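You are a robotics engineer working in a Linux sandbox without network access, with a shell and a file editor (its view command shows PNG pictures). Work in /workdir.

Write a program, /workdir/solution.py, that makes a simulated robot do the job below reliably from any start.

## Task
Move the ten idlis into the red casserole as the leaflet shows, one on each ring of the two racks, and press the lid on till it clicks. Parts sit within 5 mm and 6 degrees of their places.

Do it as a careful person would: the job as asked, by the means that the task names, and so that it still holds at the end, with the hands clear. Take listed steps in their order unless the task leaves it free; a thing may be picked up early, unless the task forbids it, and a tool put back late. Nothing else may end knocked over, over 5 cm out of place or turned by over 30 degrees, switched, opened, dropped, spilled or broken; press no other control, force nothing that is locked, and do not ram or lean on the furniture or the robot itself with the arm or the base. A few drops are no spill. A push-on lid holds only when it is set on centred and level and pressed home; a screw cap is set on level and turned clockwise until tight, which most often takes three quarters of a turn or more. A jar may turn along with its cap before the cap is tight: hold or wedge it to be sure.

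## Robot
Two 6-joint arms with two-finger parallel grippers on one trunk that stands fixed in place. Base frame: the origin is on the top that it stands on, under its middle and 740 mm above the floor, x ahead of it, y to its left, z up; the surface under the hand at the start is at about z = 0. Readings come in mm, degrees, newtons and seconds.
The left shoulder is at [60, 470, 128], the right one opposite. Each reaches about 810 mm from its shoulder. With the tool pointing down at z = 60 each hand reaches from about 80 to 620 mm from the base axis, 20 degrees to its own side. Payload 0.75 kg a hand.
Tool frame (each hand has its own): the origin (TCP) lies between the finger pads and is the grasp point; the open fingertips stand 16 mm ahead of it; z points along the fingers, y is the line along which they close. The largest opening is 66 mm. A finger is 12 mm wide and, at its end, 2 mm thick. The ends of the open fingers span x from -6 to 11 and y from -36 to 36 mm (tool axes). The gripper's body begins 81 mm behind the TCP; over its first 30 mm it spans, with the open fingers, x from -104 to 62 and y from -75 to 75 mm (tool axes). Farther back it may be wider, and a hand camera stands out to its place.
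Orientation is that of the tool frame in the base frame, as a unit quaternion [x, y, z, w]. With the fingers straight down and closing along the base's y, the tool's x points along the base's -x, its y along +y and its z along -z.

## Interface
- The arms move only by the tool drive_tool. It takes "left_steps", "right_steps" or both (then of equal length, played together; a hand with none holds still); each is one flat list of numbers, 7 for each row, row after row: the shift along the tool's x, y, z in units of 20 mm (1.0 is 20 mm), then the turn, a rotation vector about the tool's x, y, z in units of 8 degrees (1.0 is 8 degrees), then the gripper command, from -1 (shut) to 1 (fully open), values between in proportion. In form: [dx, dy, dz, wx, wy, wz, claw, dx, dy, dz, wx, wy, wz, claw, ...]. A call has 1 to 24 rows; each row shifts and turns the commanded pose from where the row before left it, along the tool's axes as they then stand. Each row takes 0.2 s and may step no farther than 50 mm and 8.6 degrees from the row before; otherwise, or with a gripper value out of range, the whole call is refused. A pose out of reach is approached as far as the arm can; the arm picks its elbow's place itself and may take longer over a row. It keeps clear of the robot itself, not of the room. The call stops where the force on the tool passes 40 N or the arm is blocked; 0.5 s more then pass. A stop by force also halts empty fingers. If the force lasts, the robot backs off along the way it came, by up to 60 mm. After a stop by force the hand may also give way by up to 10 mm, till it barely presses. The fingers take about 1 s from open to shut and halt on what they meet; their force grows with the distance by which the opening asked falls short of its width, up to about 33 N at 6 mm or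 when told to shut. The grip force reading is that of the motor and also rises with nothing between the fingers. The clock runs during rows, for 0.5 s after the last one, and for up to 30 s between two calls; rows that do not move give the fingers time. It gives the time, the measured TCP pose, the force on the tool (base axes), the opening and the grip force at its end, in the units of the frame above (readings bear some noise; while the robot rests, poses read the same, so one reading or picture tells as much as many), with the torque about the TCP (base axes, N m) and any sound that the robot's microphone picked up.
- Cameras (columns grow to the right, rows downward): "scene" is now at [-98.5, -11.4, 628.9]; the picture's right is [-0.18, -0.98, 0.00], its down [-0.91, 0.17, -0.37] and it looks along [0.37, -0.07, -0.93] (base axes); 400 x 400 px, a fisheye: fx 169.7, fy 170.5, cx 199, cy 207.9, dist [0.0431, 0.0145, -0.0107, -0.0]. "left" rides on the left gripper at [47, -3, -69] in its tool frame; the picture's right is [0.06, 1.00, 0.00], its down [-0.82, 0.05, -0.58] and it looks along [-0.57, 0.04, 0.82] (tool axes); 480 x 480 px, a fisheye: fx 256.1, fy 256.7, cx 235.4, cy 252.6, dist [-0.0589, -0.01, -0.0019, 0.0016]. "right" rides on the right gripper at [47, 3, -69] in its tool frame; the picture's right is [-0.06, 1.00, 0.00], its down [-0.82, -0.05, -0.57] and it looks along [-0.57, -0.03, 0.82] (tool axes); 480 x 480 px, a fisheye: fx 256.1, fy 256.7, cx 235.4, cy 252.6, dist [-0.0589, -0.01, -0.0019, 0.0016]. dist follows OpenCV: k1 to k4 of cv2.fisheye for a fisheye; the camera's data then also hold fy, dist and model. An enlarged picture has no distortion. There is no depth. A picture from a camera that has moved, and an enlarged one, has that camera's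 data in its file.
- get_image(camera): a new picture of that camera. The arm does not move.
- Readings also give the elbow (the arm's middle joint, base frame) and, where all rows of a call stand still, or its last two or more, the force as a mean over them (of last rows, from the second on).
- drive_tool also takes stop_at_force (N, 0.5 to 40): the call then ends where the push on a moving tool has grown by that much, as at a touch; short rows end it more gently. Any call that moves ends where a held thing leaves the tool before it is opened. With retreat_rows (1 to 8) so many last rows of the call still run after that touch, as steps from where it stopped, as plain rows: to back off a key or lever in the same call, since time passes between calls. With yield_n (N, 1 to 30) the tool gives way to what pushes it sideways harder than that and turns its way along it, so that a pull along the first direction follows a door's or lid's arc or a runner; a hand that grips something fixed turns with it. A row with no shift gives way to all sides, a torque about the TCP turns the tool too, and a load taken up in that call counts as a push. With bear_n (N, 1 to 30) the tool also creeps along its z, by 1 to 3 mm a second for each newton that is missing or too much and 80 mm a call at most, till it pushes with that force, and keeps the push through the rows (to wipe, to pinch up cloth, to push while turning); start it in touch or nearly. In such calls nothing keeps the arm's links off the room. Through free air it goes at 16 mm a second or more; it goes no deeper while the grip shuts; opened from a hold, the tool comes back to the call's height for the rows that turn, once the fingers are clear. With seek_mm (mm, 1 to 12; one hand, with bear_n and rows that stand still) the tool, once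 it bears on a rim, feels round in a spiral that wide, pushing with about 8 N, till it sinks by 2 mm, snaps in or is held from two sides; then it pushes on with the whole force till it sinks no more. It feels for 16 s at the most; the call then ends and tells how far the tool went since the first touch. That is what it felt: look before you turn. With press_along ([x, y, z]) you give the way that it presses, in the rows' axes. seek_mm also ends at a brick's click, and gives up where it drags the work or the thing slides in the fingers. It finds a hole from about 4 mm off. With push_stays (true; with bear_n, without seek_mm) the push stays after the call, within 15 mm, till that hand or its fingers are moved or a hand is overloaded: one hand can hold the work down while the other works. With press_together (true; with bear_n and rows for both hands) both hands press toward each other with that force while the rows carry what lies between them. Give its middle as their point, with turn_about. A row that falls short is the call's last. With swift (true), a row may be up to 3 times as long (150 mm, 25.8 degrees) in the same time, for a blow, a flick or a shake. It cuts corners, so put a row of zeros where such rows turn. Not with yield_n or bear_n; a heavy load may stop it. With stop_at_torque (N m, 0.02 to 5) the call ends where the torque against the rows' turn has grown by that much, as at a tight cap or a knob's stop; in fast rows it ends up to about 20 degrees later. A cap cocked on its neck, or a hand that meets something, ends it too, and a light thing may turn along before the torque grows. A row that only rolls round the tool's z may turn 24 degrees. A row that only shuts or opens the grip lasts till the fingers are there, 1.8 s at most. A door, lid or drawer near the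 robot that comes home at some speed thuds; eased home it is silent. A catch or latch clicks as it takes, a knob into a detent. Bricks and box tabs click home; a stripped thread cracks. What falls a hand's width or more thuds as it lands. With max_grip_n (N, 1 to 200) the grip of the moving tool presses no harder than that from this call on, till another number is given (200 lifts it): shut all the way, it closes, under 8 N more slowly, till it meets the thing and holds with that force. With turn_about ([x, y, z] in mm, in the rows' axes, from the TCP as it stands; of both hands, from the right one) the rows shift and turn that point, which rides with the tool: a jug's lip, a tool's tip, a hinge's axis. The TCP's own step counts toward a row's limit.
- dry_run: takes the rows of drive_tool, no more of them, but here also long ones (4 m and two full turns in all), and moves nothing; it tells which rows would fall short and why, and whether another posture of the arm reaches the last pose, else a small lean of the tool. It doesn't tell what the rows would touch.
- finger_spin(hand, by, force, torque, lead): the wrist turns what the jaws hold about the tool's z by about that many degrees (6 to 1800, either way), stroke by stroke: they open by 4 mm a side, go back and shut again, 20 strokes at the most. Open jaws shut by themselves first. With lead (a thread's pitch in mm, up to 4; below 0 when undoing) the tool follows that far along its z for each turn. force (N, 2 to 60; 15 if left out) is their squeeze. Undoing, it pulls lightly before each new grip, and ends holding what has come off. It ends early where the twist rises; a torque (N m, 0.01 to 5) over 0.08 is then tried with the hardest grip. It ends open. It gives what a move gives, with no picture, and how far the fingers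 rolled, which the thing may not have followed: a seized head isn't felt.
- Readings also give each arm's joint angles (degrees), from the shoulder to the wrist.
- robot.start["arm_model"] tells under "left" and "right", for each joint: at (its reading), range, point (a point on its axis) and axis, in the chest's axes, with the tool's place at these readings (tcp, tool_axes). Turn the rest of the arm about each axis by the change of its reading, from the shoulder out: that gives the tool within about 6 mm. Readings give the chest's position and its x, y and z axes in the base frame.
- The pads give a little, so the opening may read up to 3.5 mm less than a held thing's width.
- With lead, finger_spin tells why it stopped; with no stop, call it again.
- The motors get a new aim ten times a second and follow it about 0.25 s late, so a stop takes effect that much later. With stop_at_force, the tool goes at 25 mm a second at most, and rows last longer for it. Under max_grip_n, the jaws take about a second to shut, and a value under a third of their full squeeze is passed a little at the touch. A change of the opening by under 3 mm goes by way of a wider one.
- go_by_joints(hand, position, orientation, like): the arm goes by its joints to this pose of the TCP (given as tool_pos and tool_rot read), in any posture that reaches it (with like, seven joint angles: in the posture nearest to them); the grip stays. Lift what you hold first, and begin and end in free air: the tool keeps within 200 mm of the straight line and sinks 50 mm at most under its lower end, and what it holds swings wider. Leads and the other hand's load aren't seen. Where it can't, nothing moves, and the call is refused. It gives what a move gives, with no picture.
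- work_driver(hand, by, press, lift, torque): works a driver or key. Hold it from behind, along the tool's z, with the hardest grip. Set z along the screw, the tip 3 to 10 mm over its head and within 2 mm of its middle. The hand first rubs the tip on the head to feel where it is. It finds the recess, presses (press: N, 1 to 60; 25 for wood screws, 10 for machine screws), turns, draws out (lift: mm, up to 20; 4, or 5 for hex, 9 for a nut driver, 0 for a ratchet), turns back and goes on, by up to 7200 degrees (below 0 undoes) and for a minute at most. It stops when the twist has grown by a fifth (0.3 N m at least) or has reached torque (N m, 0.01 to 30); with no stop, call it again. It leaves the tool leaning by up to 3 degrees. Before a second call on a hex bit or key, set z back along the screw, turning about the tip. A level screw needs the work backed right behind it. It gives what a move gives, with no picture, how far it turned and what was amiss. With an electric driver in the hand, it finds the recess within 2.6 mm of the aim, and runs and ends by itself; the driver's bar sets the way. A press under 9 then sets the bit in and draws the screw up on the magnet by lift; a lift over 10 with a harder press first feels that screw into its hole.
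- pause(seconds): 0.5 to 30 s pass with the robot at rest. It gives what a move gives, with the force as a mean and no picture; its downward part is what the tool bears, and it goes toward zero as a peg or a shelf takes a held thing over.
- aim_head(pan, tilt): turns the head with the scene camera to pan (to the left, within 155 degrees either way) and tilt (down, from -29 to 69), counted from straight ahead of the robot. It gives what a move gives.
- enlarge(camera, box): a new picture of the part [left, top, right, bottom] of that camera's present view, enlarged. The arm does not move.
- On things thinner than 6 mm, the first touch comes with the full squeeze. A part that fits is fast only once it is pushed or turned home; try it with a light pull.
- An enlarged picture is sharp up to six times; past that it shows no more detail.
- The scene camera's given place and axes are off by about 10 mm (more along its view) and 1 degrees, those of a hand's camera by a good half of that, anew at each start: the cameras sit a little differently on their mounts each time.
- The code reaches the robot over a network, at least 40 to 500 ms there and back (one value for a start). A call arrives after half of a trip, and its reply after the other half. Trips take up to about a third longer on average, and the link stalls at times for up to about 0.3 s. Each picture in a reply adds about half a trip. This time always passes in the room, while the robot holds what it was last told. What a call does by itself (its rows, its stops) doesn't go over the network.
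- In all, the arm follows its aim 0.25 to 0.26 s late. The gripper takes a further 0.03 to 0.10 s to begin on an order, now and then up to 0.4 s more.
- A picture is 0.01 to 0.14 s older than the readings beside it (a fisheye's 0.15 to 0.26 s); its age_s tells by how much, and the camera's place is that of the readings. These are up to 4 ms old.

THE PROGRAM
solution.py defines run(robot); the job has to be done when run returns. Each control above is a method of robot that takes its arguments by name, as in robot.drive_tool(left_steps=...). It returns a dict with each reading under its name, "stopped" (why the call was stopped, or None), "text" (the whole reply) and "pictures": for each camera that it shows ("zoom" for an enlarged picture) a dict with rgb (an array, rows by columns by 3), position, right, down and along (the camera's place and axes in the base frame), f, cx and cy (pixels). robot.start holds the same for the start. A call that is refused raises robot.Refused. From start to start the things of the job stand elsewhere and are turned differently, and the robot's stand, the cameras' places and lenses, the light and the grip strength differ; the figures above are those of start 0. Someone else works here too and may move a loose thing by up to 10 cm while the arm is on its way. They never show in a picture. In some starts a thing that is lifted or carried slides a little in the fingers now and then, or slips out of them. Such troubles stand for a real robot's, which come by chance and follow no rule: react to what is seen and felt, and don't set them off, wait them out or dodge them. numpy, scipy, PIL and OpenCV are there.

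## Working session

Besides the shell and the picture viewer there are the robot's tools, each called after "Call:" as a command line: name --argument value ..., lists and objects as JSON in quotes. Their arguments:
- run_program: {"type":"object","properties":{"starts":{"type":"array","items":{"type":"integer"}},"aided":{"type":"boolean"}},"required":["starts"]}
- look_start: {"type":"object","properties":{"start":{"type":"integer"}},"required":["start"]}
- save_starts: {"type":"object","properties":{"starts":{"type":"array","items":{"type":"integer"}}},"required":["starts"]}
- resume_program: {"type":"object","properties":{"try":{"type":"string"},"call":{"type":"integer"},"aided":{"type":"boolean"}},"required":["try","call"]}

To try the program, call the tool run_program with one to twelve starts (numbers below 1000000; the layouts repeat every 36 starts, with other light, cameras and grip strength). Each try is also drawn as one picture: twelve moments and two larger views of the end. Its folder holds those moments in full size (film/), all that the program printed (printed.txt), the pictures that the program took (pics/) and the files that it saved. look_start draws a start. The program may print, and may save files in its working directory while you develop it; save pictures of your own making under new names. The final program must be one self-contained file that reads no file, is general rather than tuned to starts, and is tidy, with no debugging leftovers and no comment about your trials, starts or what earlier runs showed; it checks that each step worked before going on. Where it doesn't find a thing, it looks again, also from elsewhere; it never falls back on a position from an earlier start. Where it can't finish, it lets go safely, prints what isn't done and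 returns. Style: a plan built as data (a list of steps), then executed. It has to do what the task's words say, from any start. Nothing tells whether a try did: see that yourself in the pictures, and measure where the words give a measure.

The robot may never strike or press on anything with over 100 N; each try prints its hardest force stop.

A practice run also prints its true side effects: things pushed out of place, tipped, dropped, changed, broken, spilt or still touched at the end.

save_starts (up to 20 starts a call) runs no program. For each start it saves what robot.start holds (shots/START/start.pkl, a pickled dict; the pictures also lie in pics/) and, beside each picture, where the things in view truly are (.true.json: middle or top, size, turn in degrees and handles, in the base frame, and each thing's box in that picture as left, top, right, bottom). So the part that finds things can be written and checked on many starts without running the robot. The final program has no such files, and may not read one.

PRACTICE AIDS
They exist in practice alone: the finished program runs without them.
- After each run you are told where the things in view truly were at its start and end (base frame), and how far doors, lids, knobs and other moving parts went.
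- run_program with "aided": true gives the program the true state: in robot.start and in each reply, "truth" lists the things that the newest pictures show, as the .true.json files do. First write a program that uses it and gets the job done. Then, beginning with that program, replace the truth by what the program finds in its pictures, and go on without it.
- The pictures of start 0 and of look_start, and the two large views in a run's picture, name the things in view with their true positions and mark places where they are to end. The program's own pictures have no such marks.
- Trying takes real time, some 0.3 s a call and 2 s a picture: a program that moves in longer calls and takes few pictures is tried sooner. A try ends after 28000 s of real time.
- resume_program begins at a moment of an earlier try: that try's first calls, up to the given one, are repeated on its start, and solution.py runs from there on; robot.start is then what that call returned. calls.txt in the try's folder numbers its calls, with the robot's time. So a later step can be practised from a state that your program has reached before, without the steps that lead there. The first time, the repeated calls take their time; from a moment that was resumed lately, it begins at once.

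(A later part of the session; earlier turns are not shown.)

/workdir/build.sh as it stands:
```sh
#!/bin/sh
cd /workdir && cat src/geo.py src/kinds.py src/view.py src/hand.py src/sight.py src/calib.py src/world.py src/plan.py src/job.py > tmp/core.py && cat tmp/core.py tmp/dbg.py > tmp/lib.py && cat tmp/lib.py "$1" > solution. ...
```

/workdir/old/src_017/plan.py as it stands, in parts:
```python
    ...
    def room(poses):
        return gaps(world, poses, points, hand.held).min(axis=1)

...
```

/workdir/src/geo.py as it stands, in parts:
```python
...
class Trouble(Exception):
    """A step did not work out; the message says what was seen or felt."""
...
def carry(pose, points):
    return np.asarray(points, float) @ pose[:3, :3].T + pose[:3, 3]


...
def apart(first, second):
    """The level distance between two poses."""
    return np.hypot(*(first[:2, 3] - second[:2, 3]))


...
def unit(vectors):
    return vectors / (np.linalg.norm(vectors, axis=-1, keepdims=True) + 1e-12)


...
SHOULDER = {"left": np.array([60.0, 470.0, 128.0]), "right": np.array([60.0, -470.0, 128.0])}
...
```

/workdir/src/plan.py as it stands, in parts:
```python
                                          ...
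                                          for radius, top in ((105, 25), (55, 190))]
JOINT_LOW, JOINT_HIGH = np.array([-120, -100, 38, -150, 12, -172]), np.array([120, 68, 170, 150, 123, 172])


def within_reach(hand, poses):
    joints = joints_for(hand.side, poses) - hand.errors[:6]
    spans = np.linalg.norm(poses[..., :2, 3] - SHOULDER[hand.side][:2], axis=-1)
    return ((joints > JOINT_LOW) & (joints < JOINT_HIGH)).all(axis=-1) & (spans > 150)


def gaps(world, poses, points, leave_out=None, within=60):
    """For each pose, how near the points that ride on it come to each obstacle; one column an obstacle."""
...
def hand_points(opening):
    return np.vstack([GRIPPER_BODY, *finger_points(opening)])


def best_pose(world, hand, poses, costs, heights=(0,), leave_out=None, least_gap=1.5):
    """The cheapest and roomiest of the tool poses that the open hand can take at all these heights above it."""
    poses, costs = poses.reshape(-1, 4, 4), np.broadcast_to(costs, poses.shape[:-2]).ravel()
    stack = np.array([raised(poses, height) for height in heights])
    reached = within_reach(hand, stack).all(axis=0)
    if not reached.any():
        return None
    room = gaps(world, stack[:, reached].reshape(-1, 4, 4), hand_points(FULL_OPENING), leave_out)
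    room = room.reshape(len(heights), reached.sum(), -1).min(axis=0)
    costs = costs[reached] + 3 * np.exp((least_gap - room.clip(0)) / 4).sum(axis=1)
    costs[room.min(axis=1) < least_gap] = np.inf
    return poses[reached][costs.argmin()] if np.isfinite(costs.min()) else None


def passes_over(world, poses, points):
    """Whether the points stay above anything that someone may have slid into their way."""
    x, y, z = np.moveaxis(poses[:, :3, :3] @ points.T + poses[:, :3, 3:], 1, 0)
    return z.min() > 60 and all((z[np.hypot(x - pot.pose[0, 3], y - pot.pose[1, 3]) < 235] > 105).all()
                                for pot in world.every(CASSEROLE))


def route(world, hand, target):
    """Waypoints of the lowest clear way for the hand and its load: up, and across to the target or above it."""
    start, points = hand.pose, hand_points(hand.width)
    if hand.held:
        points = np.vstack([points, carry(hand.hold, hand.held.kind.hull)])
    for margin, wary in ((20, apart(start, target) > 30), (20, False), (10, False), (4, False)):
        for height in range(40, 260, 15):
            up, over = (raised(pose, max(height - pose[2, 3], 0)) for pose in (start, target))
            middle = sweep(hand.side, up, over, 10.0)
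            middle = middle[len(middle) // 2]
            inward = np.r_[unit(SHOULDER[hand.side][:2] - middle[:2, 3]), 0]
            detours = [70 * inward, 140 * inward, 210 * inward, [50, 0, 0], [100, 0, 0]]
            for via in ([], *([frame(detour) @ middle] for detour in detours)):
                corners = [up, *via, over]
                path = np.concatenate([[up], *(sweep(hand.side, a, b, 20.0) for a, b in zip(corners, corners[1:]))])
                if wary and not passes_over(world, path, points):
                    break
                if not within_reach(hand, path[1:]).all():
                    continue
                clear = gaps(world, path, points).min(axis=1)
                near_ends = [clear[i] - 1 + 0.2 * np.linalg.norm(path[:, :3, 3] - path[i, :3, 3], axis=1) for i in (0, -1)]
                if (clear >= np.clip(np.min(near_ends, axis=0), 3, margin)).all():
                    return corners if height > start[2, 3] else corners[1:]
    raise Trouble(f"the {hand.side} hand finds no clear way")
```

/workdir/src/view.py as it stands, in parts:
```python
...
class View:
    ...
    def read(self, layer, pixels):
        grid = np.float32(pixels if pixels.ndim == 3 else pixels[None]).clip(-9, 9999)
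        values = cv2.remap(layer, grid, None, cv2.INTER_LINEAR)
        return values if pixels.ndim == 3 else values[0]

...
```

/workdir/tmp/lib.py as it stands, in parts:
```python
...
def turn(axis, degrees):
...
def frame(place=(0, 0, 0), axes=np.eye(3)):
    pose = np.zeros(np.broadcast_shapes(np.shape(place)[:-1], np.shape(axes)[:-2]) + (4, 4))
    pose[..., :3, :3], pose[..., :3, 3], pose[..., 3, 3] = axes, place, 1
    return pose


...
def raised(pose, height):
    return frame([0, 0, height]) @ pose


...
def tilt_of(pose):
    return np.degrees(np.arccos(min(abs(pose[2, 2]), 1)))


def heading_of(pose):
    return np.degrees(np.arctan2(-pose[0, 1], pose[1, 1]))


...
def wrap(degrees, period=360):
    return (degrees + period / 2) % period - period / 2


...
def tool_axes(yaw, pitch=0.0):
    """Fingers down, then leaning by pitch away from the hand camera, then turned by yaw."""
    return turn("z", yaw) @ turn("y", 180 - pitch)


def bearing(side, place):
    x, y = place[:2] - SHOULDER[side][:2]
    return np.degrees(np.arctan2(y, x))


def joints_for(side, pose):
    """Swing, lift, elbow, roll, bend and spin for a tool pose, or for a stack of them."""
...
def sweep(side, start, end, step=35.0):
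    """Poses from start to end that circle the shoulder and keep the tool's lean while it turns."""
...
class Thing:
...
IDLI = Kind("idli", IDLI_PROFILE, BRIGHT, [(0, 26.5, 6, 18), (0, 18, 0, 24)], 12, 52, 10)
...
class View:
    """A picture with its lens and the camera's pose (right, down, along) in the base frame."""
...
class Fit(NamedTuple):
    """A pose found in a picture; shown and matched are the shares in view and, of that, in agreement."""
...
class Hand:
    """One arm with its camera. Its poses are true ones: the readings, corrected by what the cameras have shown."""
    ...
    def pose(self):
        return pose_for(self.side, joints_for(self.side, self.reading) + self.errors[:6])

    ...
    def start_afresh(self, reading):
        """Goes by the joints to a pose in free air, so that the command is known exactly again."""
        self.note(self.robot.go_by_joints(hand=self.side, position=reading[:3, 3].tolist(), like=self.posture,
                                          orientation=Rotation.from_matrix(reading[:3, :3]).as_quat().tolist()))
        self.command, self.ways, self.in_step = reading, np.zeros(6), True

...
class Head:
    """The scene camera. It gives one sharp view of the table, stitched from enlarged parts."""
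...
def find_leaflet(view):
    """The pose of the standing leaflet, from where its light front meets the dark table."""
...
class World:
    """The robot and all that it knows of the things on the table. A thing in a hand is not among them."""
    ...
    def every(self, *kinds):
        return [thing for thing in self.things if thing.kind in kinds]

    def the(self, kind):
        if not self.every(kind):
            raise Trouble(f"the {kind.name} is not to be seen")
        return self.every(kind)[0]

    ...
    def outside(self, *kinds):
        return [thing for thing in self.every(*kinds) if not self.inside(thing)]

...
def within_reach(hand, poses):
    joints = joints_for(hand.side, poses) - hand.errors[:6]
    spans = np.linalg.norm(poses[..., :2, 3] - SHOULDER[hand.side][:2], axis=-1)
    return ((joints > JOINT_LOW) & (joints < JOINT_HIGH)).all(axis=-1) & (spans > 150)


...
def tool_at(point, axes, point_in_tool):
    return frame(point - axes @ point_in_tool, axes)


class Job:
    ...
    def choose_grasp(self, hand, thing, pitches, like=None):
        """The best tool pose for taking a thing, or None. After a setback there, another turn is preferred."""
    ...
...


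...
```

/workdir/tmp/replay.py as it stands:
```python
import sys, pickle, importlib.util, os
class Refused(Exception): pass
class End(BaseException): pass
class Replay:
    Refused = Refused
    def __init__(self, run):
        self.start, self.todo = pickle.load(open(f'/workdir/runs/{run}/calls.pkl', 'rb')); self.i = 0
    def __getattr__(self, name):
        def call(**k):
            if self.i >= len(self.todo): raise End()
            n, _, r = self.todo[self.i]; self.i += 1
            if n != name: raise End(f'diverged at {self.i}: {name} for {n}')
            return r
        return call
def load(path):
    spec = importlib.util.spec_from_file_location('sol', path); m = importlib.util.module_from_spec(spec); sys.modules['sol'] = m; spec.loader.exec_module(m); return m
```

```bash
        LOG("   opened", (hand.pose - release)[:3, 3])
        hand.move(raised(release, 24), raised(release, height), step=15)
        return thing

    def free_spots(self, hand):
        """Clear places on the table for the held thing that the right hand reaches too, the best first."""
        (near, right), (far, left) = self.world.low, self.world.high
        x, y = np.mgrid[near:far:15, right:left:15].reshape(2, -1)
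        spots = frame(np.c_[x, y, np.zeros_like(x)])
        room = gaps(self.world, spots, np.array([[0, 0, 1.0]]))[:, 1:].min(axis=1) - hand.held.kind.radius
        reach = np.max([np.hypot(x - SHOULDER[side][0], y - SHOULDER[side][1]) for side in (hand.side, "right")], axis=0)
        merit = np.where((room > 8) & (reach < 620), np.minimum(room, 65) - abs(reach - 380) / 10, -np.inf)
        while np.isfinite(merit.max()):
            best = merit.argmax()
            yield spots[best]
            merit[np.hypot(x - x[best], y - y[best]) < 40] = -np.inf

    def set_aside(self, hand):
        """Puts the held thing down on the table."""
        for spot in self.free_spots(hand):
            release = self.choose_release(hand, raised(spot, 2.5), 40)
            if release is not None and self.choose_grasp(self.right, Thing(hand.held.kind, spot), STEEP) is not None:
                self.travel(hand, raised(release, 40))
                hand.lower(release, [(10, 3.0)])
                thing = self.let_go(hand, 50)
                thing.pose = level(thing.pose, 0)
                return
        raise Trouble(f"there is no room on the table for the {hand.held.name}")

    def carry_to(self, hand, place):
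        """Brings the held thing above a place in the casserole; gives the view from there."""
        hover, _ = DESCENTS[hand.held.kind]
        release = self.choose_release(hand, place, hover)
        if release is None:
            raise Trouble(f"the {hand.side} hand has no room to put the {hand.held.name} in")
        self.travel(hand, raised(release, hover))
        return self.check_hold(hand)

    def put_in(self, hand, place):
        """Lowers the held thing from above onto a place in the casserole and leaves it there."""
        kind, axes = hand.held.kind, hand.pose[:3, :3]
        if kind is not IDLI:
            yaw = heading_of(hand.pose @ hand.hold)
            axes = turn("z", yaw - (wrap(yaw, 72) if kind in RACKS else 0)) @ hand.hold[:3, :3].T
        hover, stages = DESCENTS[kind]
        hand.lower(tool_at(carry(raised(place, 1.5), kind.grasp_point), axes, carry(hand.hold, kind.grasp_point)), stages)
        return self.let_go(hand, hover)

    # ---- the plan's steps

    def seat(self, kind):
        """Sets a rack or the lid into its place in the casserole."""
        world, hand = self.world, self.right
        if world.inside(self.find(kind)):
            self.pick(hand, world.the(kind), PITCHES[kind])
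            self.set_aside(hand)
        self.inspect()
        if not all(world.bears(rack.kind, len(RINGS)) for rack in world.racks_inside()):
            raise Trouble("an idli is not on its ring")
        self.pick(hand, self.find(kind), PITCHES[kind])
        self.carry_to(hand, world.seat(kind))
        thing = self.put_in(hand, world.seat(kind))
        world.locate(hand.look(), thing)
        LOG("SEATED", kind.name, change_between(world.seat(kind), thing.pose), world.is_seated(kind))

    def empty_rings(self, rack, leave_out=None):
        others = [idli for idli in self.world.load_of(rack) if idli is not leave_out]
        rings = {number: frame(ring) for number, ring in enumerate(carry(rack.pose, RINGS))}
        return {number: ring for number, ring in rings.items() if all(apart(ring, idli.pose) > 55 for idli in others)}

    def next_idli(self, rack, placer):
        """The idli to be put in next, with the hand that has to bring it nearer first, if one has to."""
        world = self.world
        for _ in self.search():
            strays = [idli for idli in world.load_of(rack) if world.off_ring(idli, rack) >= ON_RING]
            idlis = strays or [idli for idli in world.outside(IDLI) if self.setbacks_at(idli) < 4]
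            for idli in sorted(idlis, key=lambda idli: (self.setbacks_at(idli), apart(idli.pose, frame([150, -50, 0])))):
                if self.choose_grasp(placer, idli, STEEP) is not None:
                    return idli, None
                for hand in world.hands:
                    if self.choose_grasp(hand, idli, ANY_PITCH) is not None:
                        return idli, hand
        raise Trouble("no idli is to be seen within reach")

    def lay_idli(self, kind, _count):
        """Puts one more idli on a ring of this rack."""
        world, hand, rack = self.world, self.right, self.world.the(kind)
        idli, bringer = self.next_idli(rack, hand)
        if bringer:
            self.pick(bringer, idli, ANY_PITCH)
            self.set_aside(bringer)
        self.pick(hand, idli, STEEP)
        rings = self.empty_rings(rack)
        order = sorted(rings, key=lambda number: apart(rings[number], hand.pose))
        order = [number for number in order if self.choose_release(hand, rings[number], DESCENTS[IDLI][0]) is not None]
        if not order:
            raise Trouble(f"no ring of the {rack.name} is free and within reach")
        fit = fit_rack(self.carry_to(hand, rings[order[0]]), rack.pose, SEATED)
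        LOG("ring", order[0], round(fit.shown * fit.matched * 150), bare_rings(fit), change_between(rack.pose, fit.pose))
        if order[0] not in bare_rings(fit):
            raise Trouble(f"the ring of the {rack.name} is not to be seen where it was")
        world.relocate(rack, fit.pose)
        ring = frame(carry(rack.pose, RINGS[order[0]]))
        self.put_in(hand, ring)
        view = hand.look()
        pose = follow(view, rack.kind, rack.pose, SEATED)
        if pose is not None:
            world.relocate(rack, pose)
        pose = follow(view, IDLI, level(idli.pose, ring[2, 3]), SEATED * [1, 1, 0.3, 1, 1, 1])
        if pose is None:
            raise Trouble("the idli is not to be seen where it was put")
        idli.pose = pose
        LOG("LAID", world.off_ring(idli, rack), OFF(self.robot, IDLI, pose), OFF(self.robot, rack.kind, rack.pose))

    def press_lid(self):
        """Presses on the lid's knob with the shut fingertips."""
        world, hand, lid = self.world, self.right, self.world.the(LID)
        poses = tool_at(carry(lid.pose, KNOB_TOP), tool_axes(heading_of(hand.pose) + YAWS), FINGERTIPS[:3, 3])
        top = best_pose(world, hand, poses, abs(YAWS) / 100, (0, HOVER), leave_out=lid)
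        if top is None:
            raise Trouble("the lid's knob is out of reach")
        self.travel(hand, raised(top, 50))
        world.locate(hand.look(), lid)
        if not world.is_seated(LID):
            raise Trouble("the lid is not centred on the casserole")
        hand.set_opening(0)
        hand.lower(tool_at(carry(lid.pose, KNOB_TOP + [0, 0, 3]), top[:3, :3], FINGERTIPS[:3, 3]), [(10, 1.5)])
        for force in (26, 30):
            if not world.has_clicked():
                hand.press(force)
        hand.move(raised(hand.pose, 70))
        hand.start_afresh(hand.reading)
        hand.set_opening(FULL_OPENING)
        if not world.has_clicked():
            self.pick(hand, lid, PITCHES[LID])
            self.set_aside(hand)
            raise Trouble("the lid did not click")

    # ---- after a mishap, and at the end

    def clear_hands(self):
        """Brings both hands to rest, open; what they still hold goes onto the table."""
        world, reply = self.world, self.robot.pause(seconds=1.5)
        for hand in world.hands:
            hand.note(reply)
            if hand.held and not hand.grips(hand.held.kind):
                hand.held = None
        for hand in world.hands:
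            self.park(hand)
            if not hand.held and hand.opening < FULL_OPENING:
                hand.set_opening(FULL_OPENING)
        for hand in world.hands:
            if hand.held:
                world.survey(world.head.look())
                self.set_aside(hand)
                self.park(hand)

    def recover(self):
        self.clear_hands()
        if self.world.calibrated:
            self.world.survey(self.overview())
            self.inspect()


# ---------------------------------------------------------------- the plan

class Step(NamedTuple):
    title: str
    action: Callable   # a method of Job
    goal: Callable     # a method of World that tells whether the step is done
    details: tuple = ()


def tier(kind, where):
    return [Step(f"set the {kind.name} {where}", Job.seat, World.is_seated, (kind,)),
            *[Step(f"lay idli {count} of 5 on the {kind.name}", Job.lay_idli, World.bears, (kind, count))
              for count in range(1, 6)]]


PLAN = [
    Step("find the things and calibrate the arms", Job.prepare, World.is_calibrated),
    *tier(SMALL_RACK, "on the casserole's floor"),
    *tier(LARGE_RACK, "on the casserole's ledge"),
    Step("set the lid on", Job.seat, World.is_seated, (LID,)),
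    Step("press the lid till it clicks", Job.press_lid, World.has_clicked),
]
ATTEMPTS = 8


def undone(world):
    return [step for step in PLAN if not step.goal(world, *step.details)]


def run(robot):
    """Always works on the first step whose goal is not met, so that whatever has come undone is done again."""
    job, attempts, upset = Job(robot), Counter(), False
    LOG(START(job))
    while undone(job.world) and attempts[undone(job.world)[0]] < ATTEMPTS:
        step = undone(job.world)[0]
        attempts[step] += 1
        try:
            if upset:
                job.recover()
            else:
                LOG("STEP", step.title, NOW(robot))
                step.action(job, *step.details)
            upset = False
        except (Trouble, robot.Refused) as trouble:
            print(f"While trying to {step.title}: {trouble}")
            LOG("TROUBLE", trouble)
            upset = True
    for _ in range(3):
        try:
            job.clear_hands()
            break
        except (Trouble, robot.Refused) as trouble:
            print(f"While clearing the hands: {trouble}")
    for step in undone(job.world):
        print(f"Not done: {step.title}")
E
cat >> tmp/dbg.py <<'E'
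def NOW(robot): return f"t={[r['time'] for _, _, r in robot.calls if 'time' in r][-1]:.0f}" if robot.calls else ''
def START(job): JOBS.append(job); return 'start'
JOBS = []
E
cat > tmp/main.py <<'E'
_run = run
def run(robot):
    robot = Spy(robot)
    try:
        _run(robot)
    except Exception:
        import traceback; print(traceback.format_exc()[-900:])
    print(NOW(robot), len(robot.calls), 'calls')
    DUMP(robot)
E
./build.sh tmp/main.py && python -c "
import solution" && python -m pyflakes solution.py 2>&1 | head; python - <<'E'
import json
t=json.load(open('/workdir/shots/0/pics/000_scene.true.json')) if True else 0
print(str(t)[:900])
E
ls shots/0 shots/0/pics
```

```text
python3.13: No module named pyflakes
{'time_s': 0.0, 'things': [{'name': 'red casserole', 'centre': [307.0, -172.0, 45.0], 'size': [244.0, 244.0, 90.0], 'yaw': -87.0, 'tilt': 0, 'foot_top_z': [0.0, 90.0], 'box': [192, 139, 253, 196]}, {'name': 'small rack', 'centre': [321.0, -433.0, 16.0], 'size': [202.0, 201.0, 31.0], 'yaw': -96.0, 'tilt': 0, 'foot_top_z': [0.0, 31.0], 'box': [251, 147, 292, 183]}, {'name': 'small idli', 'centre': [664.0, 161.0, 12.0], 'size': [53.0, 53.0, 24.0], 'yaw': 39.0, 'tilt': 0, 'foot_top_z': [0.0, 24.0], 'box': [142, 126, 151, 134]}, {'name': 'small idli', 'centre': [334.0, 162.0, 17.0], 'size': [53.0, 53.0, 24.0], 'yaw': -23.0, 'tilt': 0, 'foot_top_z': [5.0, 29.0], 'box': [140, 173, 152, 184]}, {'name': 'small idli', 'centre': [155.0, 151.0, 12.0], 'size': [53.0, 53.0, 24.0], 'yaw': -45.0, 'tilt': 0, 'foot_top_z': [0.0, 24.0], 'box': [144, 209, 157, 222]}, {'name': 'small idli', 'centre': [266.0,
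shots/0:
pics
start.pkl

shots/0/pics:
000_left.json
000_left.png
000_left.true.json
000_right.json
000_right.png
000_right.true.json
000_scene.json
000_scene.png
000_scene.true.json
```

```bash
cd /workdir/tmp && cat > t10.py <<'E'
from replay import *
import json, time
os.makedirs('rp',exist_ok=True); os.chdir('rp')
S=load('/workdir/tmp/lib.py'); np=S.np
S.LOG=lambda *a:None; S.OFF=lambda *a:''
class Rob:
    Refused=Refused
    def __init__(s,n): s.start=pickle.load(open(f'/workdir/shots/{n}/start.pkl','rb'))
trail=[]
def move(self,*w,**k):
    for a,b in zip((self.reading,*w),w):
        p=S.sweep(self.side,a,b); j=S.joints_for(self.side,p)
        if not S.within_reach(self,p).all(): trail.append(('reach',self.side,b[:3,3].round(),j[~S.within_reach(self,p)][0].round()))
    self.reading=w[-1]
S.Hand.move=move
S.Hand.start_afresh=lambda self,r:(setattr(self,'reading',r),setattr(self,'in_step',True))
def so(self,o,**k): self.opening=o; self.width=o or 50
S.Hand.set_opening=so; S.Hand.grips=lambda s,k:True
class V: pass
def look(self): v=V(); v.tool=self.pose; return v
S.Hand.look=look
S.Hand.press=lambda s,f:s.sounds.append('snap')
S.World.locate=lambda s,v,t:None; S.World.look_into=lambda s,v:None; S.World.casserole_moved=lambda s:False
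S.World.survey=lambda s,v:None; S.Head.look=lambda s:None; S.World.take_in=lambda *a:[]
S.follow=lambda v,k,p,s:p
S.fit_rack=lambda v,p,s,r=0:S.Fit(p,None,1,1); S.bare_rings=lambda f:list(range(5))
pick=S.Job.pick
def pk(self,hand,thing,p):
    pick(self,hand,thing,p); hand.width=thing.kind.grasp_width; picks.append(f'{hand.side[0]}{S.tilt_of(hand.pose):.0f}')
S.Job.pick=pk
lg=S.Job.let_go
def letgo(self,hand,h):
    t=lg(self,hand,h); t.pose=S.raised(t.pose,-1.5); return t
S.Job.let_go=letgo
for n in map(int,sys.argv[1:]):
    t0=time.time(); job=S.Job(Rob(n)); w=job.world; picks=[]; trail.clear()
    w.calibrated=True
    for t in json.load(open(f'/workdir/shots/{n}/pics/000_scene.true.json'))['things']:
        k=[k for k in S.COUNTS if k.name in t['name']]
        if k: w.things.append(S.Thing(k[0],S.frame([*t['centre'][:2],t['foot_top_z'][0]],S.turn('z',t['yaw'] if k[0] in S.RACKS else 0))))
        elif 'leaflet' in t['name']: w.leaflet=S.frame([*t['centre'][:2],0],S.turn('z',S.wrap(t['yaw']+90,180)))
    if w.leaflet is None:
        v=S.View(job.robot.start['pictures']['scene']); w.leaflet=S.find_leaflet(v)
    pl=[t.pose[:2,3] for t in w.things]; w.low[1]=np.min([w.low,*pl],0)[1]; w.high=np.max([w.high,*pl],0)
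    for h in w.hands: h.start_afresh(h.rest)
    cnt=len(w.every(S.IDLI)); fails=0
    while S.undone(w) and fails<3:
        st=S.undone(w)[0]
        if st.action is S.Job.lay_idli and not w.outside(S.IDLI): print('   out of idlis'); break
        try: st.action(job,*st.details)
        except S.Trouble as e:
            print('  ',st.title,e); fails+=1
            for h in w.hands:
                if h.held: job.set_aside(h)
    print(n,cnt,w.leaflet is not None,' '.join(picks),len(S.undone(w)),f'{time.time()-t0:.0f}s',trail[:2],flush=True)
E
(python t10.py $(seq 0 2 35) > t10a.txt 2>&1 &) ; timeout 560 python t10.py $(seq 1 2 35) > t10b.txt 2>&1; cat t10a.txt t10b.txt | cut -c1-250
```

```text
0 10 True r10 r15 r20 l15 r15 l15 r15 r15 r10 l24 r15 l15 r15 l32 r15 l15 r15 l15 r15 r10 0 21s [('reach', 'right', array([155., 152., 130.]), array([81., 48., 36.,  0., 76.,  0.])), ('reach', 'left', array([663., 161., 130.]), array([-27.,  51.,  37
2 10 True r10 r20 r15 l15 r15 l15 r15 l15 r15 r10 l15 r15 l15 r15 l15 r15 l24 r15 l24 r15 r10 0 19s [('reach', 'left', array([653., 194., 115.]), array([-25.,  52.,  38.,  -0.,  66.,  -0.]))]
   set the large rack on the casserole's ledge the right hand finds no clear way
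   lay idli 5 of 5 on the large rack no idli is to be seen within reach
   lay idli 5 of 5 on the large rack no idli is to be seen within reach
4 10 True r10 l15 r15 l15 r15 l15 r15 l15 r15 l15 r15 r10 r10 l15 r15 l15 r15 l15 r15 l24 r15 3 39s []
   lay idli 4 of 5 on the large rack the left hand finds no clear way
Traceback (most recent call last):
  File "/workdir/tmp/t10.py", line 50, in <module>
    try: st.action(job,*st.details)
         ~~~~~~~~~^^^^^^^^^^^^^^^^^
  File "/workdir/tmp/lib.py", line 1454, in lay_idli
    self.set_aside(bringer)
    ~~~~~~~~~~~~~~^^^^^^^^^
  File "/workdir/tmp/lib.py", line 1386, in set_aside
    self.travel(hand, raised(release, 40))
    ~~~~~~~~~~~^^^^^^^^^^^^^^^^^^^^^^^^^^^
  File "/workdir/tmp/lib.py", line 1189, in travel
    waypoints = route(self.world, hand, target)
  File "/workdir/tmp/lib.py", line 1149, in route
    raise Trouble(f"the {hand.side} hand finds no clear way")
sol.Trouble: the left hand finds no clear way

During handling of the above exception, another exception occurred:

Traceback (most recent call last):
  File "/workdir/tmp/t10.py", line 54, in <module>
    if h.held: job.set_aside(h)
               ~~~~~~~~~~~~~^^^
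  File "/workdir/tmp/lib.py", line 1386, in set_aside
    self.travel(hand, raised(release, 40))
    ~~~~~~~~~~~^^^^^^^^^^^^^^^^^^^^^^^^^^^
  File "/workdir/tmp/lib.py", line 1189, in travel
    waypoints = route(self.world, hand, target)
  File "/workdir/tmp/lib.py", line 1149, in route
    raise Trouble(f"the {hand.side} hand finds no clear way")
sol.Trouble: the left hand finds no clear way
1 10 True r10 r15 r10 l15 r15 l15 r15 l15 r15 r10 l15 r15 l15 r15 l15 r15 l45 r15 l15 r15 r10 0 17s [('reach', 'right', array([335.,  49., 145.]), array([ 61.,  46.,  34.,   3.,  90., -16.])), ('reach', 'left', array([499.,  45., 130.]), array([-43.,
   lay idli 4 of 5 on the small rack the right hand finds no clear way
3 10 True r10 r15 r10 l15 r15 l15 r15 r10 r10 l15 r15 l15 r15 l24 r15 l15 r15 r15 r10 0 23s [('reach', 'right', array([335.,  49., 145.]), array([62., 46., 35.,  0., 89.,  0.])), ('reach', 'right', array([ 503., -102.,  130.]), array([ 37.,  47.,  35
5 10 True r10 r15 r10 l15 r15 l15 r15 l15 r15 r10 l15 r15 l15 r15 l15 r15 l39 r15 l32 r15 r10 0 21s [('reach', 'right', array([335.,  49., 145.]), array([62., 46., 35.,  0., 89.,  0.])), ('reach', 'left', array([463.,  18., 130.]), array([-46.,  48.,
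7 10 True r10 r15 l39 r15 r15 l15 r15 l15 r15 r10 l15 r15 l15 r15 l15 r15 l32 r15 l24 r15 r10 0 17s [('reach', 'left', array([643., 141., 130.]), array([-27.,  51.,  34., -10.,  65.,  20.])), ('reach', 'left', array([683., 309., 130.]), array([-17., 
9 10 True r10 r10 r10 l15 r15 l24 r15 r15 r10 l15 r15 l15 r15 l24 r15 l15 r15 l15 r15 r10 0 13s [('reach', 'right', array([416.,   5., 130.]), array([53., 47., 35.,  0., 88., -0.])), ('reach', 'left', array([503.,  -7., 130.]), array([-47.,  51.,  36
11 10 True r10 r15 l15 r15 l15 r15 l15 r15 l32 r15 r10 l15 r15 r20 l15 r15 l24 r15 l15 r15 r10 0 20s [('reach', 'left', array([526., -26., 130.]), array([-47.,  53.,  34.,  -0.,  61.,   0.])), ('reach', 'right', array([ 636., -516.,  190.]), array([-
   set the large rack on the casserole's ledge the right hand finds no clear way
13 10 True r10 r15 l15 r15 l15 r15 l15 r15 l15 r15 r10 r10 l15 r15 l15 r15 l24 r15 l39 r15 l15 r15 r10 0 26s [('reach', 'left', array([607., 223., 220.]), array([-22.,  38.,  37.,  -7.,  82.,  17.])), ('reach', 'left', array([710., 245., 175.]), arra
15 10 True r10 r15 r15 r15 l15 r15 l15 r15 r10 l15 r15 l15 r15 l32 r15 l15 r15 l24 r15 r10 0 18s [('reach', 'right', array([126., 137., 130.]), array([84., 47., 36., -0., 82., -0.])), ('reach', 'right', array([336.,  48., 145.]), array([ 66.,  45.,  
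   lay idli 4 of 5 on the large rack the left hand finds no clear way
Traceback (most recent call last):
  File "/workdir/tmp/t10.py", line 50, in <module>
    try: st.action(job,*st.details)
         ~~~~~~~~~^^^^^^^^^^^^^^^^^
  File "/workdir/tmp/lib.py", line 1454, in lay_idli
    self.set_aside(bringer)
    ~~~~~~~~~~~~~~^^^^^^^^^
  File "/workdir/tmp/lib.py", line 1386, in set_aside
    self.travel(hand, raised(release, 40))
    ~~~~~~~~~~~^^^^^^^^^^^^^^^^^^^^^^^^^^^
  File "/workdir/tmp/lib.py", line 1189, in travel
    waypoints = route(self.world, hand, target)
  File "/workdir/tmp/lib.py", line 1149, in route
    raise Trouble(f"the {hand.side} hand finds no clear way")
sol.Trouble: the left hand finds no clear way

During handling of the above exception, another exception occurred:

Traceback (most recent call last):
  File "/workdir/tmp/t10.py", line 54, in <module>
    if h.held: job.set_aside(h)
               ~~~~~~~~~~~~~^^^
  File "/workdir/tmp/lib.py", line 1386, in set_aside
    self.travel(hand, raised(release, 40))
    ~~~~~~~~~~~^^^^^^^^^^^^^^^^^^^^^^^^^^^
  File "/workdir/tmp/lib.py", line 1189, in travel
    waypoints = route(self.world, hand, target)
  File "/workdir/tmp/lib.py", line 1149, in route
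    raise Trouble(f"the {hand.side} hand finds no clear way")
sol.Trouble: the left hand finds no clear way
```

```bash
cd /workdir && python - <<'E'
def sub(path, old, new):
    s=open(path).read(); assert s.count(old)==1,(path,old,s.count(old)); open(path,'w').write(s.replace(old,new))
sub('src/plan.py','np.array([-120, -100, 38, -150, 12, -172]), np.array([120, 68, 170, 150, 123, 172])','np.array([-122, -100, 32, -152, 12, -174]), np.array([122, 69, 170, 152, 125, 174])\nJOINT_SPARE = np.array([2, 1.5, 6, 3, 2, 4])  # kept free when a pose is chosen, as the hand never gets there exactly')
sub('src/plan.py','def within_reach(hand, poses):','def within_reach(hand, poses, spare=0):')
sub('src/plan.py','((joints > JOINT_LOW) & (joints < JOINT_HIGH))','((joints > JOINT_LOW + spare) & (joints < JOINT_HIGH - spare))')
sub('src/plan.py','reached = within_reach(hand, stack).all(axis=0)','reached = within_reach(hand, stack, JOINT_SPARE).all(axis=0)')
sub('src/plan.py','''    costs = costs[reached] + 3 * np.exp((least_gap - room.clip(0)) / 4).sum(axis=1)
''','''    stretch = np.maximum(55 - joints_for(hand.side, poses[reached])[:, 2], 0)
    costs = costs[reached] + stretch / 25 + 3 * np.exp((least_gap - room.clip(0)) / 4).sum(axis=1)
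''')
s=open('src/plan.py').read()
s=s[:s.index('def route(')]+'''def toward_shoulder(hand, pose, distances):
    return frame(np.outer(distances, np.r_[unit(SHOULDER[hand.side][:2] - pose[:2, 3]), 0])) @ pose


def way_up(hand, pose, height):
    """Waypoints straight up to a height. Where the arm is too short for that, it draws in for the last part."""
    climb = frame(np.outer(np.linspace(0, max(height - pose[2, 3], 0), 12), [0, 0, 1])) @ pose
    reached = within_reach(hand, climb)
    if reached[-1] or height <= pose[2, 3]:
        return [climb[-1]]
    drawn = toward_shoulder(hand, climb[-1], np.arange(5, 100, 10))
    return [climb[max(reached.argmin() - 1, 0)], drawn[within_reach(hand, drawn).argmax()]]


def trace(hand, corners):
    return np.concatenate([corners[:1], *(sweep(hand.side, a, b, 20.0) for a, b in zip(corners, corners[1:]))])


def route(world, hand, target):
    """Waypoints of the lowest clear way for the hand and its load: up, and across to the target or above it."""
    start, points = hand.pose, hand_points(hand.width)
    if hand.held:
        points = np.vstack([points, carry(hand.hold, hand.held.kind.hull)])
    for margin, wary in ((20, apart(start, target) > 30), (20, False), (10, False), (4, False)):
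        for height in range(40, 260, 15):
            up, down = way_up(hand, start, height), way_up(hand, target, height)[::-1]
            across = trace(hand, [up[-1], down[0]])
            if wary and not passes_over(world, across, points):
                continue
            middle = across[len(across) // 2]
            detours = [*toward_shoulder(hand, middle, (70, 140, 210)), *(frame([[50, 0, 0], [100, 0, 0]]) @ middle)]
            for via in ([], *([detour] for detour in detours)):
                corners = [*up, *via, *down]
                path = trace(hand, corners)
                if not within_reach(hand, path[1:]).all():
                    continue
                clear = gaps(world, path, points).min(axis=1)
                near_ends = [clear[i] - 1 + 0.2 * np.linalg.norm(path[:, :3, 3] - path[i, :3, 3], axis=1) for i in (0, -1)]
                if (clear >= np.clip(np.min(near_ends, axis=0), 3, margin)).all():
                    return corners if height > start[2, 3] else corners[1:]
    raise Trouble(f"the {hand.side} hand finds no clear way")
'''
open('src/plan.py','w').write(s)
E
./build.sh tmp/main.py; cd tmp; sed -i "s/if h.held: job.set_aside(h)/if h.held: print('     held at',h.pose[:3,3].round(),S.joints_for(h.side,h.pose).round()); h.held=None; h.reading=h.rest/; s/print('  ',st.title,e); fails+=1/print('  ',st.title,e,[t.pose[:3,3] for t in w.outside(S.IDLI)][:2]); fails+=2/" t10.py
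(timeout 560 python t10.py $(seq 0 2 35) > t10a.txt 2>&1 &) ; timeout 560 python t10.py $(seq 1 2 35) > t10b.txt 2>&1; sleep 15; cat t10a.txt t10b.txt | sed 's/l15 r15/./g' | cut -c1-200
```

```text
0 10 True r10 r15 r20 . . r15 r10 l24 r15 . l32 r15 . . r10 0 18s []
2 10 True r10 r20 r15 . . . r10 . . . l24 r15 l24 r15 r10 0 21s []
   lay idli 5 of 5 on the large rack no idli is to be seen within reach [array([496., -32.,   0.])]
   lay idli 5 of 5 on the large rack no idli is to be seen within reach [array([496., -32.,   0.])]
4 10 True r10 . . . . . r10 . . . l24 r15 3 38s []
   lay idli 4 of 5 on the large rack the left hand finds no clear way [array([705., 252.,   0.])]
     held at [634. 134.  55.] [-20.  55.  46. -43.  58.  72.]
   out of idlis
6 10 True r10 r20 . . r15 r15 r10 . r15 . l45 l39 r15 3 21s []
8 10 True r10 r15 r10 . . . r10 . . . l45 r15 l32 r15 r10 0 19s []
10 10 True r10 r20 r15 . . . r10 . . . l39 r15 . r10 0 24s []
   lay idli 5 of 5 on the large rack no idli is to be seen within reach [array([701., 134.,   0.])]
   lay idli 5 of 5 on the large rack no idli is to be seen within reach [array([701., 134.,   0.])]
12 10 True r10 r15 r15 r15 . . r10 . . . . 3 15s []
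   set the large rack on the casserole's ledge the right hand finds no clear way [array([660., 113.,   0.]), array([296., 374.,   0.])]
     held at [ 650. -577.   62.] [-10.  49.  45.   0.  76.  -0.]
   set the large rack on the casserole's ledge the large rack is not to be seen [array([660., 113.,   0.]), array([296., 374.,   0.])]
14 10 True r10 r15 r15 r15 . . r10 8 12s []
16 10 True r10 r15 r20 r10 . . r10 r20 . . l39 r15 l32 r15 r10 0 12s []
18 10 True r10 r15 r15 . . . r10 . . l45 r15 . l32 r15 r10 0 14s []
20 10 True r10 r15 . r10 . . r10 r15 . . . l45 r15 r10 0 20s []
22 10 True r10 r20 r15 r20 . . r10 . . . l32 r15 l39 r15 r10 0 21s []
24 10 True r10 r15 r15 . . . r10 . l39 r15 . l32 r15 l24 r15 r10 0 12s []
26 10 True r10 r15 . . . . r10 . . . l45 r15 . r10 0 19s []
   press the lid till it clicks the lid's knob is out of reach []
   press the lid till it clicks the lid's knob is out of reach []
28 10 True r10 r20 . . . . r10 . . . l39 r15 . r10 1 15s []
30 10 True r10 r20 r15 r20 . . r10 . . l24 r15 . l39 r15 r10 0 19s []
32 10 True r10 r15 r15 r15 . . r10 . . l39 r15 . . r10 0 14s []
34 10 True r10 r15 r15 . . . r10 . . l45 r15 . l39 r15 r10 0 14s []
1 10 True r10 r15 r10 . . . r10 . . . l45 r15 . r10 0 16s []
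3 10 True r10 r15 r10 . r15 . r10 r10 . . l24 r15 . r10 0 17s []
5 10 True r10 r15 r10 . . . r10 . . . l39 r15 l32 r15 r10 0 21s []
7 10 True r10 r15 l39 r15 r15 . . r10 . . . l32 r15 l24 r15 r10 0 18s []
9 10 True r10 r10 r10 . l24 r15 r15 r10 . . l24 r15 . . r10 0 15s []
11 10 True r10 r15 . . . l39 r15 r10 . r20 . l24 r15 . r10 0 20s []
13 10 True r10 r15 . . . . r10 . . l24 r15 l39 r15 . r10 0 24s []
15 10 True r10 r15 r15 r15 . . r10 . . l32 r15 . l24 r15 r10 0 18s []
17 10 True r10 r15 r15 r10 . . r10 . . . l45 r15 l24 r15 r10 0 21s []
19 10 True r10 . . . . . r10 . . l32 r15 . . r10 0 16s []
21 10 True r10 r15 . . . . r10 . . . . l24 r15 r10 0 19s []
   lay idli 5 of 5 on the large rack no ring of the large rack is free and within reach []
     held at [129.  -2.  56.] [ 77.  22.  94.  14.  54. -57.]
   out of idlis
23 10 True r10 l39 r15 r15 . . . r10 . . . . l24 r15 3 22s []
25 10 True r10 r15 r15 r15 . . r10 . . . . l32 r15 r10 0 13s []
   lay idli 5 of 5 on the large rack no idli is to be seen within reach [array([521., -98.,   0.])]
   lay idli 5 of 5 on the large rack no idli is to be seen within reach [array([521., -98.,   0.])]
27 10 True r10 r15 r15 . . . r10 . l45 r15 . . 3 30s []
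29 10 True r10 r15 r15 . . . r10 . . l32 r15 . l39 r15 r10 0 19s []
   lay idli 5 of 5 on the large rack no ring of the large rack is free and within reach []
     held at [129.   1.  56.] [ 77.  23.  93.  14.  55. -57.]
   out of idlis
31 10 True r10 r15 . . . l24 r15 r10 . l6 r15 l24 r15 . l39 r15 3 14s []
33 10 True r10 r15 . . . . r10 l24 r15 . . l45 r15 l39 r15 r10 0 17s []
35 10 True r10 r15 r15 . . . r10 . . . l45 r15 . r10 0 23s []
```

```bash
cd /workdir/tmp && cat > t11.py <<'E'
from replay import *
import json
os.chdir('rp')
S=load('/workdir/tmp/lib.py'); np=S.np
class Rob:
    Refused=Refused
    def __init__(s,n): s.start=pickle.load(open(f'/workdir/shots/{n}/start.pkl','rb'))
def world(n):
    job=S.Job(Rob(n)); w=job.world
    for t in json.load(open(f'/workdir/shots/{n}/pics/000_scene.true.json'))['things']:
        k=[k for k in S.COUNTS if k.name in t['name']]
        if k: w.things.append(S.Thing(k[0],S.frame([*t['centre'][:2],t['foot_top_z'][0]])))
        else: print('other',t['name'],t['centre'],t['size'],t['yaw'])
    w.leaflet=S.find_leaflet(S.View(job.robot.start['pictures']['scene']))
    pl=[t.pose[:2,3] for t in w.things]; w.low[1]=np.min([w.low,*pl],0)[1]; w.high=np.max([w.high,*pl],0)
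    return job,w
if __name__=='__main__':
  for n,p in ((4,(496,-32)),(27,(521,-98)),(12,(701,134)),(6,(634,134))):
    job,w=world(n); t=min(w.every(S.IDLI),key=lambda t:np.hypot(*(t.pose[:2,3]-p)))
    w.things=[x for x in w.things if x.kind is not S.IDLI]
    print(n,p,'pot',w.the(S.CASSEROLE).pose[:2,3],'leaflet',w.leaflet[:2,3],S.heading_of(w.leaflet),[x.pose[:2,3] for x in w.every(S.PLATE)])
    for hand in w.hands:
        yaw,pitch,roll=np.meshgrid(np.arange(-170,171,5.),np.arange(-20,56,5.),[0])
        axes=S.tool_axes(S.bearing(hand.side,t.pose[:3,3])+yaw,pitch)
        P=S.tool_at(S.carry(t.pose,S.IDLI.grasp_point),axes,S.PAD).reshape(-1,4,4)
        for hs in ((0,20,40,60),(0,20,40)):
            st=np.array([S.raised(P,h) for h in hs]); ok=S.within_reach(hand,st,0).all(0)
            if not ok.any(): print('  ',hand.side,'no reach'); continue
            g=S.gaps(w,st[:,ok].reshape(-1,4,4),S.hand_points(66))[:,1:].min(1).reshape(len(hs),-1).min(0)
            el=S.joints_for(hand.side,st[-1][ok])[:,2]
            o=np.argsort(-g)[:5]
            print('  ',hand.side,hs[-1],[(int(yaw.ravel()[ok][i]),int(pitch.ravel()[ok][i]),round(float(g[i]),1),int(el[i])) for i in o])
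  for n in (23,31,28):
    job,w=world(n); print(n,w.the(S.CASSEROLE).pose[:2,3])
E
python t11.py
```

```text
other leaflet [648.0, -149.0, 133.0] [420.0, 193.0, 265.0] -89.0
4 (496, -32) pot [327. -87.] leaflet [ 630. -155.] 0.0 [array([315., 155.])]
   left 60 [(-25, 50, -3.3, 67), (-20, 55, -4.0, 74), (-25, 45, -4.1, 62), (-20, 40, -4.1, 58), (-30, 30, -4.1, 34)]
   left 40 [(-25, 50, -3.3, 69), (-20, 55, -4.0, 75), (-25, 45, -4.1, 64), (-20, 40, -4.1, 60), (-30, 30, -4.1, 37)]
   right 60 [(160, -15, -2.1, 43), (155, -15, -2.1, 42), (150, -15, -2.1, 40), (140, -15, -2.1, 35), (145, -15, -2.1, 38)]
   right 40 [(155, -10, 2.0, 32), (170, -10, 1.0, 35), (160, -10, -0.1, 33), (165, -10, -0.1, 34), (170, -15, -2.1, 48)]
other leaflet [672.0, -141.0, 133.0] [420.0, 193.0, 265.0] -89.0
27 (521, -98) pot [ 350. -150.] leaflet [ 670. -135.] 2.0 [array([315., 105.])]
   left 60 [(-25, 55, -0.9, 39), (-30, 55, -1.5, 32), (-20, 55, -3.6, 44), (-20, 50, -4.0, 35), (-15, 55, -4.7, 48)]
   left 40 [(-25, 55, -0.9, 41), (-30, 55, -1.5, 34), (-20, 55, -3.6, 45), (-20, 50, -4.0, 37), (-15, 55, -4.7, 49)]
   right 60 [(165, -5, 5.8, 37), (160, -5, 5.8, 36), (155, -5, 5.8, 35), (150, -5, 5.8, 35), (170, -5, 4.4, 37)]
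   right 40 [(165, -5, 5.8, 40), (160, -5, 5.8, 40), (155, -5, 5.8, 39), (150, -5, 5.8, 39), (170, -5, 4.4, 41)]
12 (701, 134) pot [ 396. -145.] leaflet [ 670. -110.] 2.0 [array([315., 105.]), array([505., 235.])]
   left 60 [(-30, 55, 3.0, 39), (-25, 50, 0.9, 36), (-25, 55, 0.8, 45), (-20, 50, -1.0, 41), (-20, 55, -1.1, 49)]
   left 40 [(-35, 55, 5.3, 32), (-30, 55, 3.0, 40), (-25, 50, 0.9, 38), (-25, 55, 0.8, 46), (-20, 50, -1.0, 43)]
   right no reach
   right no reach
6 (634, 134) pot [ 225. -152.] leaflet [ 670. -110.] 2.0 [array([315., 105.]), array([505., 235.])]
   left 60 [(-50, 45, 10.5, 35), (-50, 50, 8.1, 41), (-45, 45, 6.9, 43), (-40, 45, 6.7, 49), (-35, 45, 6.2, 54)]
   left 40 [(-50, 45, 10.5, 37), (-55, 50, 8.3, 33), (-50, 50, 8.1, 43), (-45, 45, 6.9, 45), (-40, 45, 6.7, 51)]
   right no reach
   right no reach
23 [379. -38.]
31 [368. -40.]
28 [363. -43.]
```

```bash
cd /workdir/tmp && sed -i "s/        else: print('other',t\['name'\],t\['centre'\],t\['size'\],t\['yaw'\])/        elif 'leaflet' in t['name']: w.leaflet=S.frame([*t['centre'][:2],0],S.turn('z',S.wrap(t['yaw']+90,180)))/; /w.leaflet=S.find_leaflet/d; s/for hs in ((0,20,40,60),(0,20,40))/for hs in ((0,20,40,60),)/" t11.py && python t11.py; cat > t12.py <<'E'
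from t11 import *
for n in range(36):
    job,w=world(n)
    idl=w.every(S.IDLI); w.things=[x for x in w.things if x.kind is not S.IDLI]
    out=[]
    for t in idl:
        if job.choose_grasp(job.right,t,S.STEEP) is not None: continue
        best=[]
        for hand in w.hands:
            yaw,pitch,lift=np.meshgrid(np.arange(-170,171,10.),np.arange(-18,55,6.),[0,5] if t.pose[2,3]>1 else [0])
            axes=S.tool_axes(S.bearing(hand.side,t.pose[:3,3])+yaw,pitch)
            P=S.tool_at(S.carry(t.pose,S.IDLI.grasp_point)+lift[...,None]*[0,0,1],axes,S.PAD).reshape(-1,4,4)
            st=np.array([S.raised(P,h) for h in (0,20,40,60)]); ok=S.within_reach(hand,st,S.JOINT_SPARE).all(0)
            if not ok.any(): continue
            g=S.gaps(w,st[:,ok].reshape(-1,4,4),S.hand_points(66))[:,1:].min(1).reshape(4,-1).min(0); i=g.argmax()
            best.append((round(float(g[i]),1),hand.side[0],int(yaw.ravel()[ok][i]),int(pitch.ravel()[ok][i])))
        if not best or max(best)[0]<8: out.append((t.pose[:3,3].astype(int).tolist(),max(best) if best else None))
    if out: print(n,out,flush=True)
E
python t12.py
```

```text
4 (496, -32) pot [327. -87.] leaflet [ 648. -149.] 1.0 [array([315., 155.])]
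   left 60 [(-30, 55, 0.9, 69), (-35, 45, 0.8, 55), (-35, 50, -0.2, 60), (-40, 35, -0.5, 35), (-30, 50, -0.6, 64)]
   right 60 [(160, -15, -2.1, 43), (155, -15, -2.1, 42), (150, -15, -2.1, 40), (140, -15, -2.1, 35), (145, -15, -2.1, 38)]
27 (521, -98) pot [ 350. -150.] leaflet [ 672. -141.] 1.0 [array([315., 105.])]
   left 60 [(-30, 55, 2.3, 32), (-25, 55, -0.9, 39), (-20, 55, -3.6, 44), (-20, 50, -4.0, 35), (-15, 55, -4.7, 48)]
   right 60 [(165, -5, 5.8, 37), (160, -5, 5.8, 36), (155, -5, 5.8, 35), (150, -5, 5.8, 35), (170, -5, 4.4, 37)]
0 [([334, 162, 5], (4.5, 'l', -160, 0)), ([456, 199, 5], (4.5, 'l', -170, 0))]
1 [([376, 105, 5], (4.5, 'l', -170, 0))]
2 [([266, 141, 5], (4.5, 'l', -170, 0)), ([524, 177, 5], (4.5, 'l', -170, 0))]
4 [([496, -32, 0], (0.6, 'l', -30, 54)), ([334, 212, 5], (4.5, 'l', -160, 0)), ([334, 97, 5], (4.5, 'l', -70, 0))]
5 [([334, 162, 5], (4.5, 'l', -160, 0)), ([266, 141, 5], (4.5, 'l', -170, 0))]
6 [([376, 105, 5], (4.5, 'l', -170, 0)), ([527, 289, 4], (3.5, 'l', -150, 0))]
7 [([334, 162, 5], (4.5, 'l', -160, 0)), ([456, 199, 5], (4.5, 'l', -170, 0))]
8 [([524, 292, 5], (4.5, 'l', -170, 0)), ([456, 270, 5], (4.5, 'l', -170, 0)), ([456, 199, 5], (4.5, 'l', -170, 0))]
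10 [([474, 342, 5], (4.5, 'l', -170, 0)), ([406, 320, 5], (4.5, 'l', -170, 0)), ([474, 227, 5], (4.5, 'l', -170, 0))]
12 [([456, 270, 5], (4.5, 'l', -170, 0)), ([456, 199, 5], (4.5, 'l', -170, 0))]
13 [([375, 205, 5], (4.5, 'l', -170, 0))]
15 [([376, 105, 5], (4.5, 'l', -170, 0)), ([266, 141, 5], (4.5, 'l', -170, 0))]
16 [([376, 105, 5], (4.5, 'l', -170, 0)), ([456, 199, 5], (4.5, 'l', -170, 0))]
17 [([524, 277, 5], (4.5, 'l', -170, 0))]
18 [([376, 105, 5], (4.5, 'l', -170, 0)), ([456, 270, 5], (4.5, 'l', -170, 0))]
19 [([334, 262, 5], (4.5, 'l', -170, 0)), ([334, 147, 5], (4.5, 'l', -170, 0))]
20 [([266, 141, 5], (4.5, 'l', -170, 0)), ([232, 18, -4], (7.3, 'l', -60, 30)), ([524, 292, 5], (4.5, 'l', -170, 0))]
21 [([376, 155, 5], (4.5, 'l', -170, 0)), ([334, 212, 5], (4.5, 'l', -160, 0)), ([456, 249, 5], (4.5, 'l', -170, 0))]
22 [([376, 105, 5], (4.5, 'l', -170, 0)), ([334, 162, 5], (4.5, 'l', -160, 0))]
23 [([375, 205, 5], (4.5, 'l', -170, 0)), ([266, 169, 5], (4.5, 'l', -170, 0))]
24 [([376, 105, 5], (4.5, 'l', -170, 0))]
25 [([456, 270, 5], (4.5, 'l', -170, 0)), ([524, 177, 5], (4.5, 'l', -170, 0))]
26 [([375, 105, 5], (4.5, 'l', -170, 0)), ([456, 271, 5], (4.5, 'l', -170, 0)), ([456, 199, 5], (4.5, 'l', -170, 0))]
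27 [([334, 162, 5], (4.5, 'l', -160, 0)), ([521, -98, 0], (4.6, 'r', 160, -6))]
28 [([334, 262, 5], (4.5, 'l', -170, 0)), ([334, 147, 5], (4.5, 'l', -170, 0)), ([456, 299, 5], (4.5, 'l', -170, 0))]
29 [([376, 105, 5], (4.5, 'l', -170, 0))]
31 [([329, 148, 4], (3.5, 'l', -170, 0)), ([561, 330, 3], (2.5, 'l', -170, 0))]
33 [([566, 235, 5], (4.5, 'l', -170, 0)), ([456, 199, 5], (4.5, 'l', -170, 0))]
34 [([456, 199, 5], (4.5, 'l', -170, 0)), ([524, 177, 5], (4.5, 'l', -170, 0))]
35 [([334, 212, 5], (4.5, 'l', -160, 0)), ([456, 320, 5], (4.5, 'l', -170, 0)), ([524, 227, 5], (4.5, 'l', -170, 0))]Traceback (most recent call last):
  File "/workdir/tmp/t11.py", line 20, in <module>
    print(n,p,'pot',w.the(S.CASSEROLE).pose[:2,3],'leaflet',w.leaflet[:2,3],S.heading_of(w.leaflet),[x.pose[:2,3] for x in w.every(S.PLATE)])
                                                            ~~~~~~~~~^^^^^^
TypeError: 'NoneType' object is not subscriptable
```

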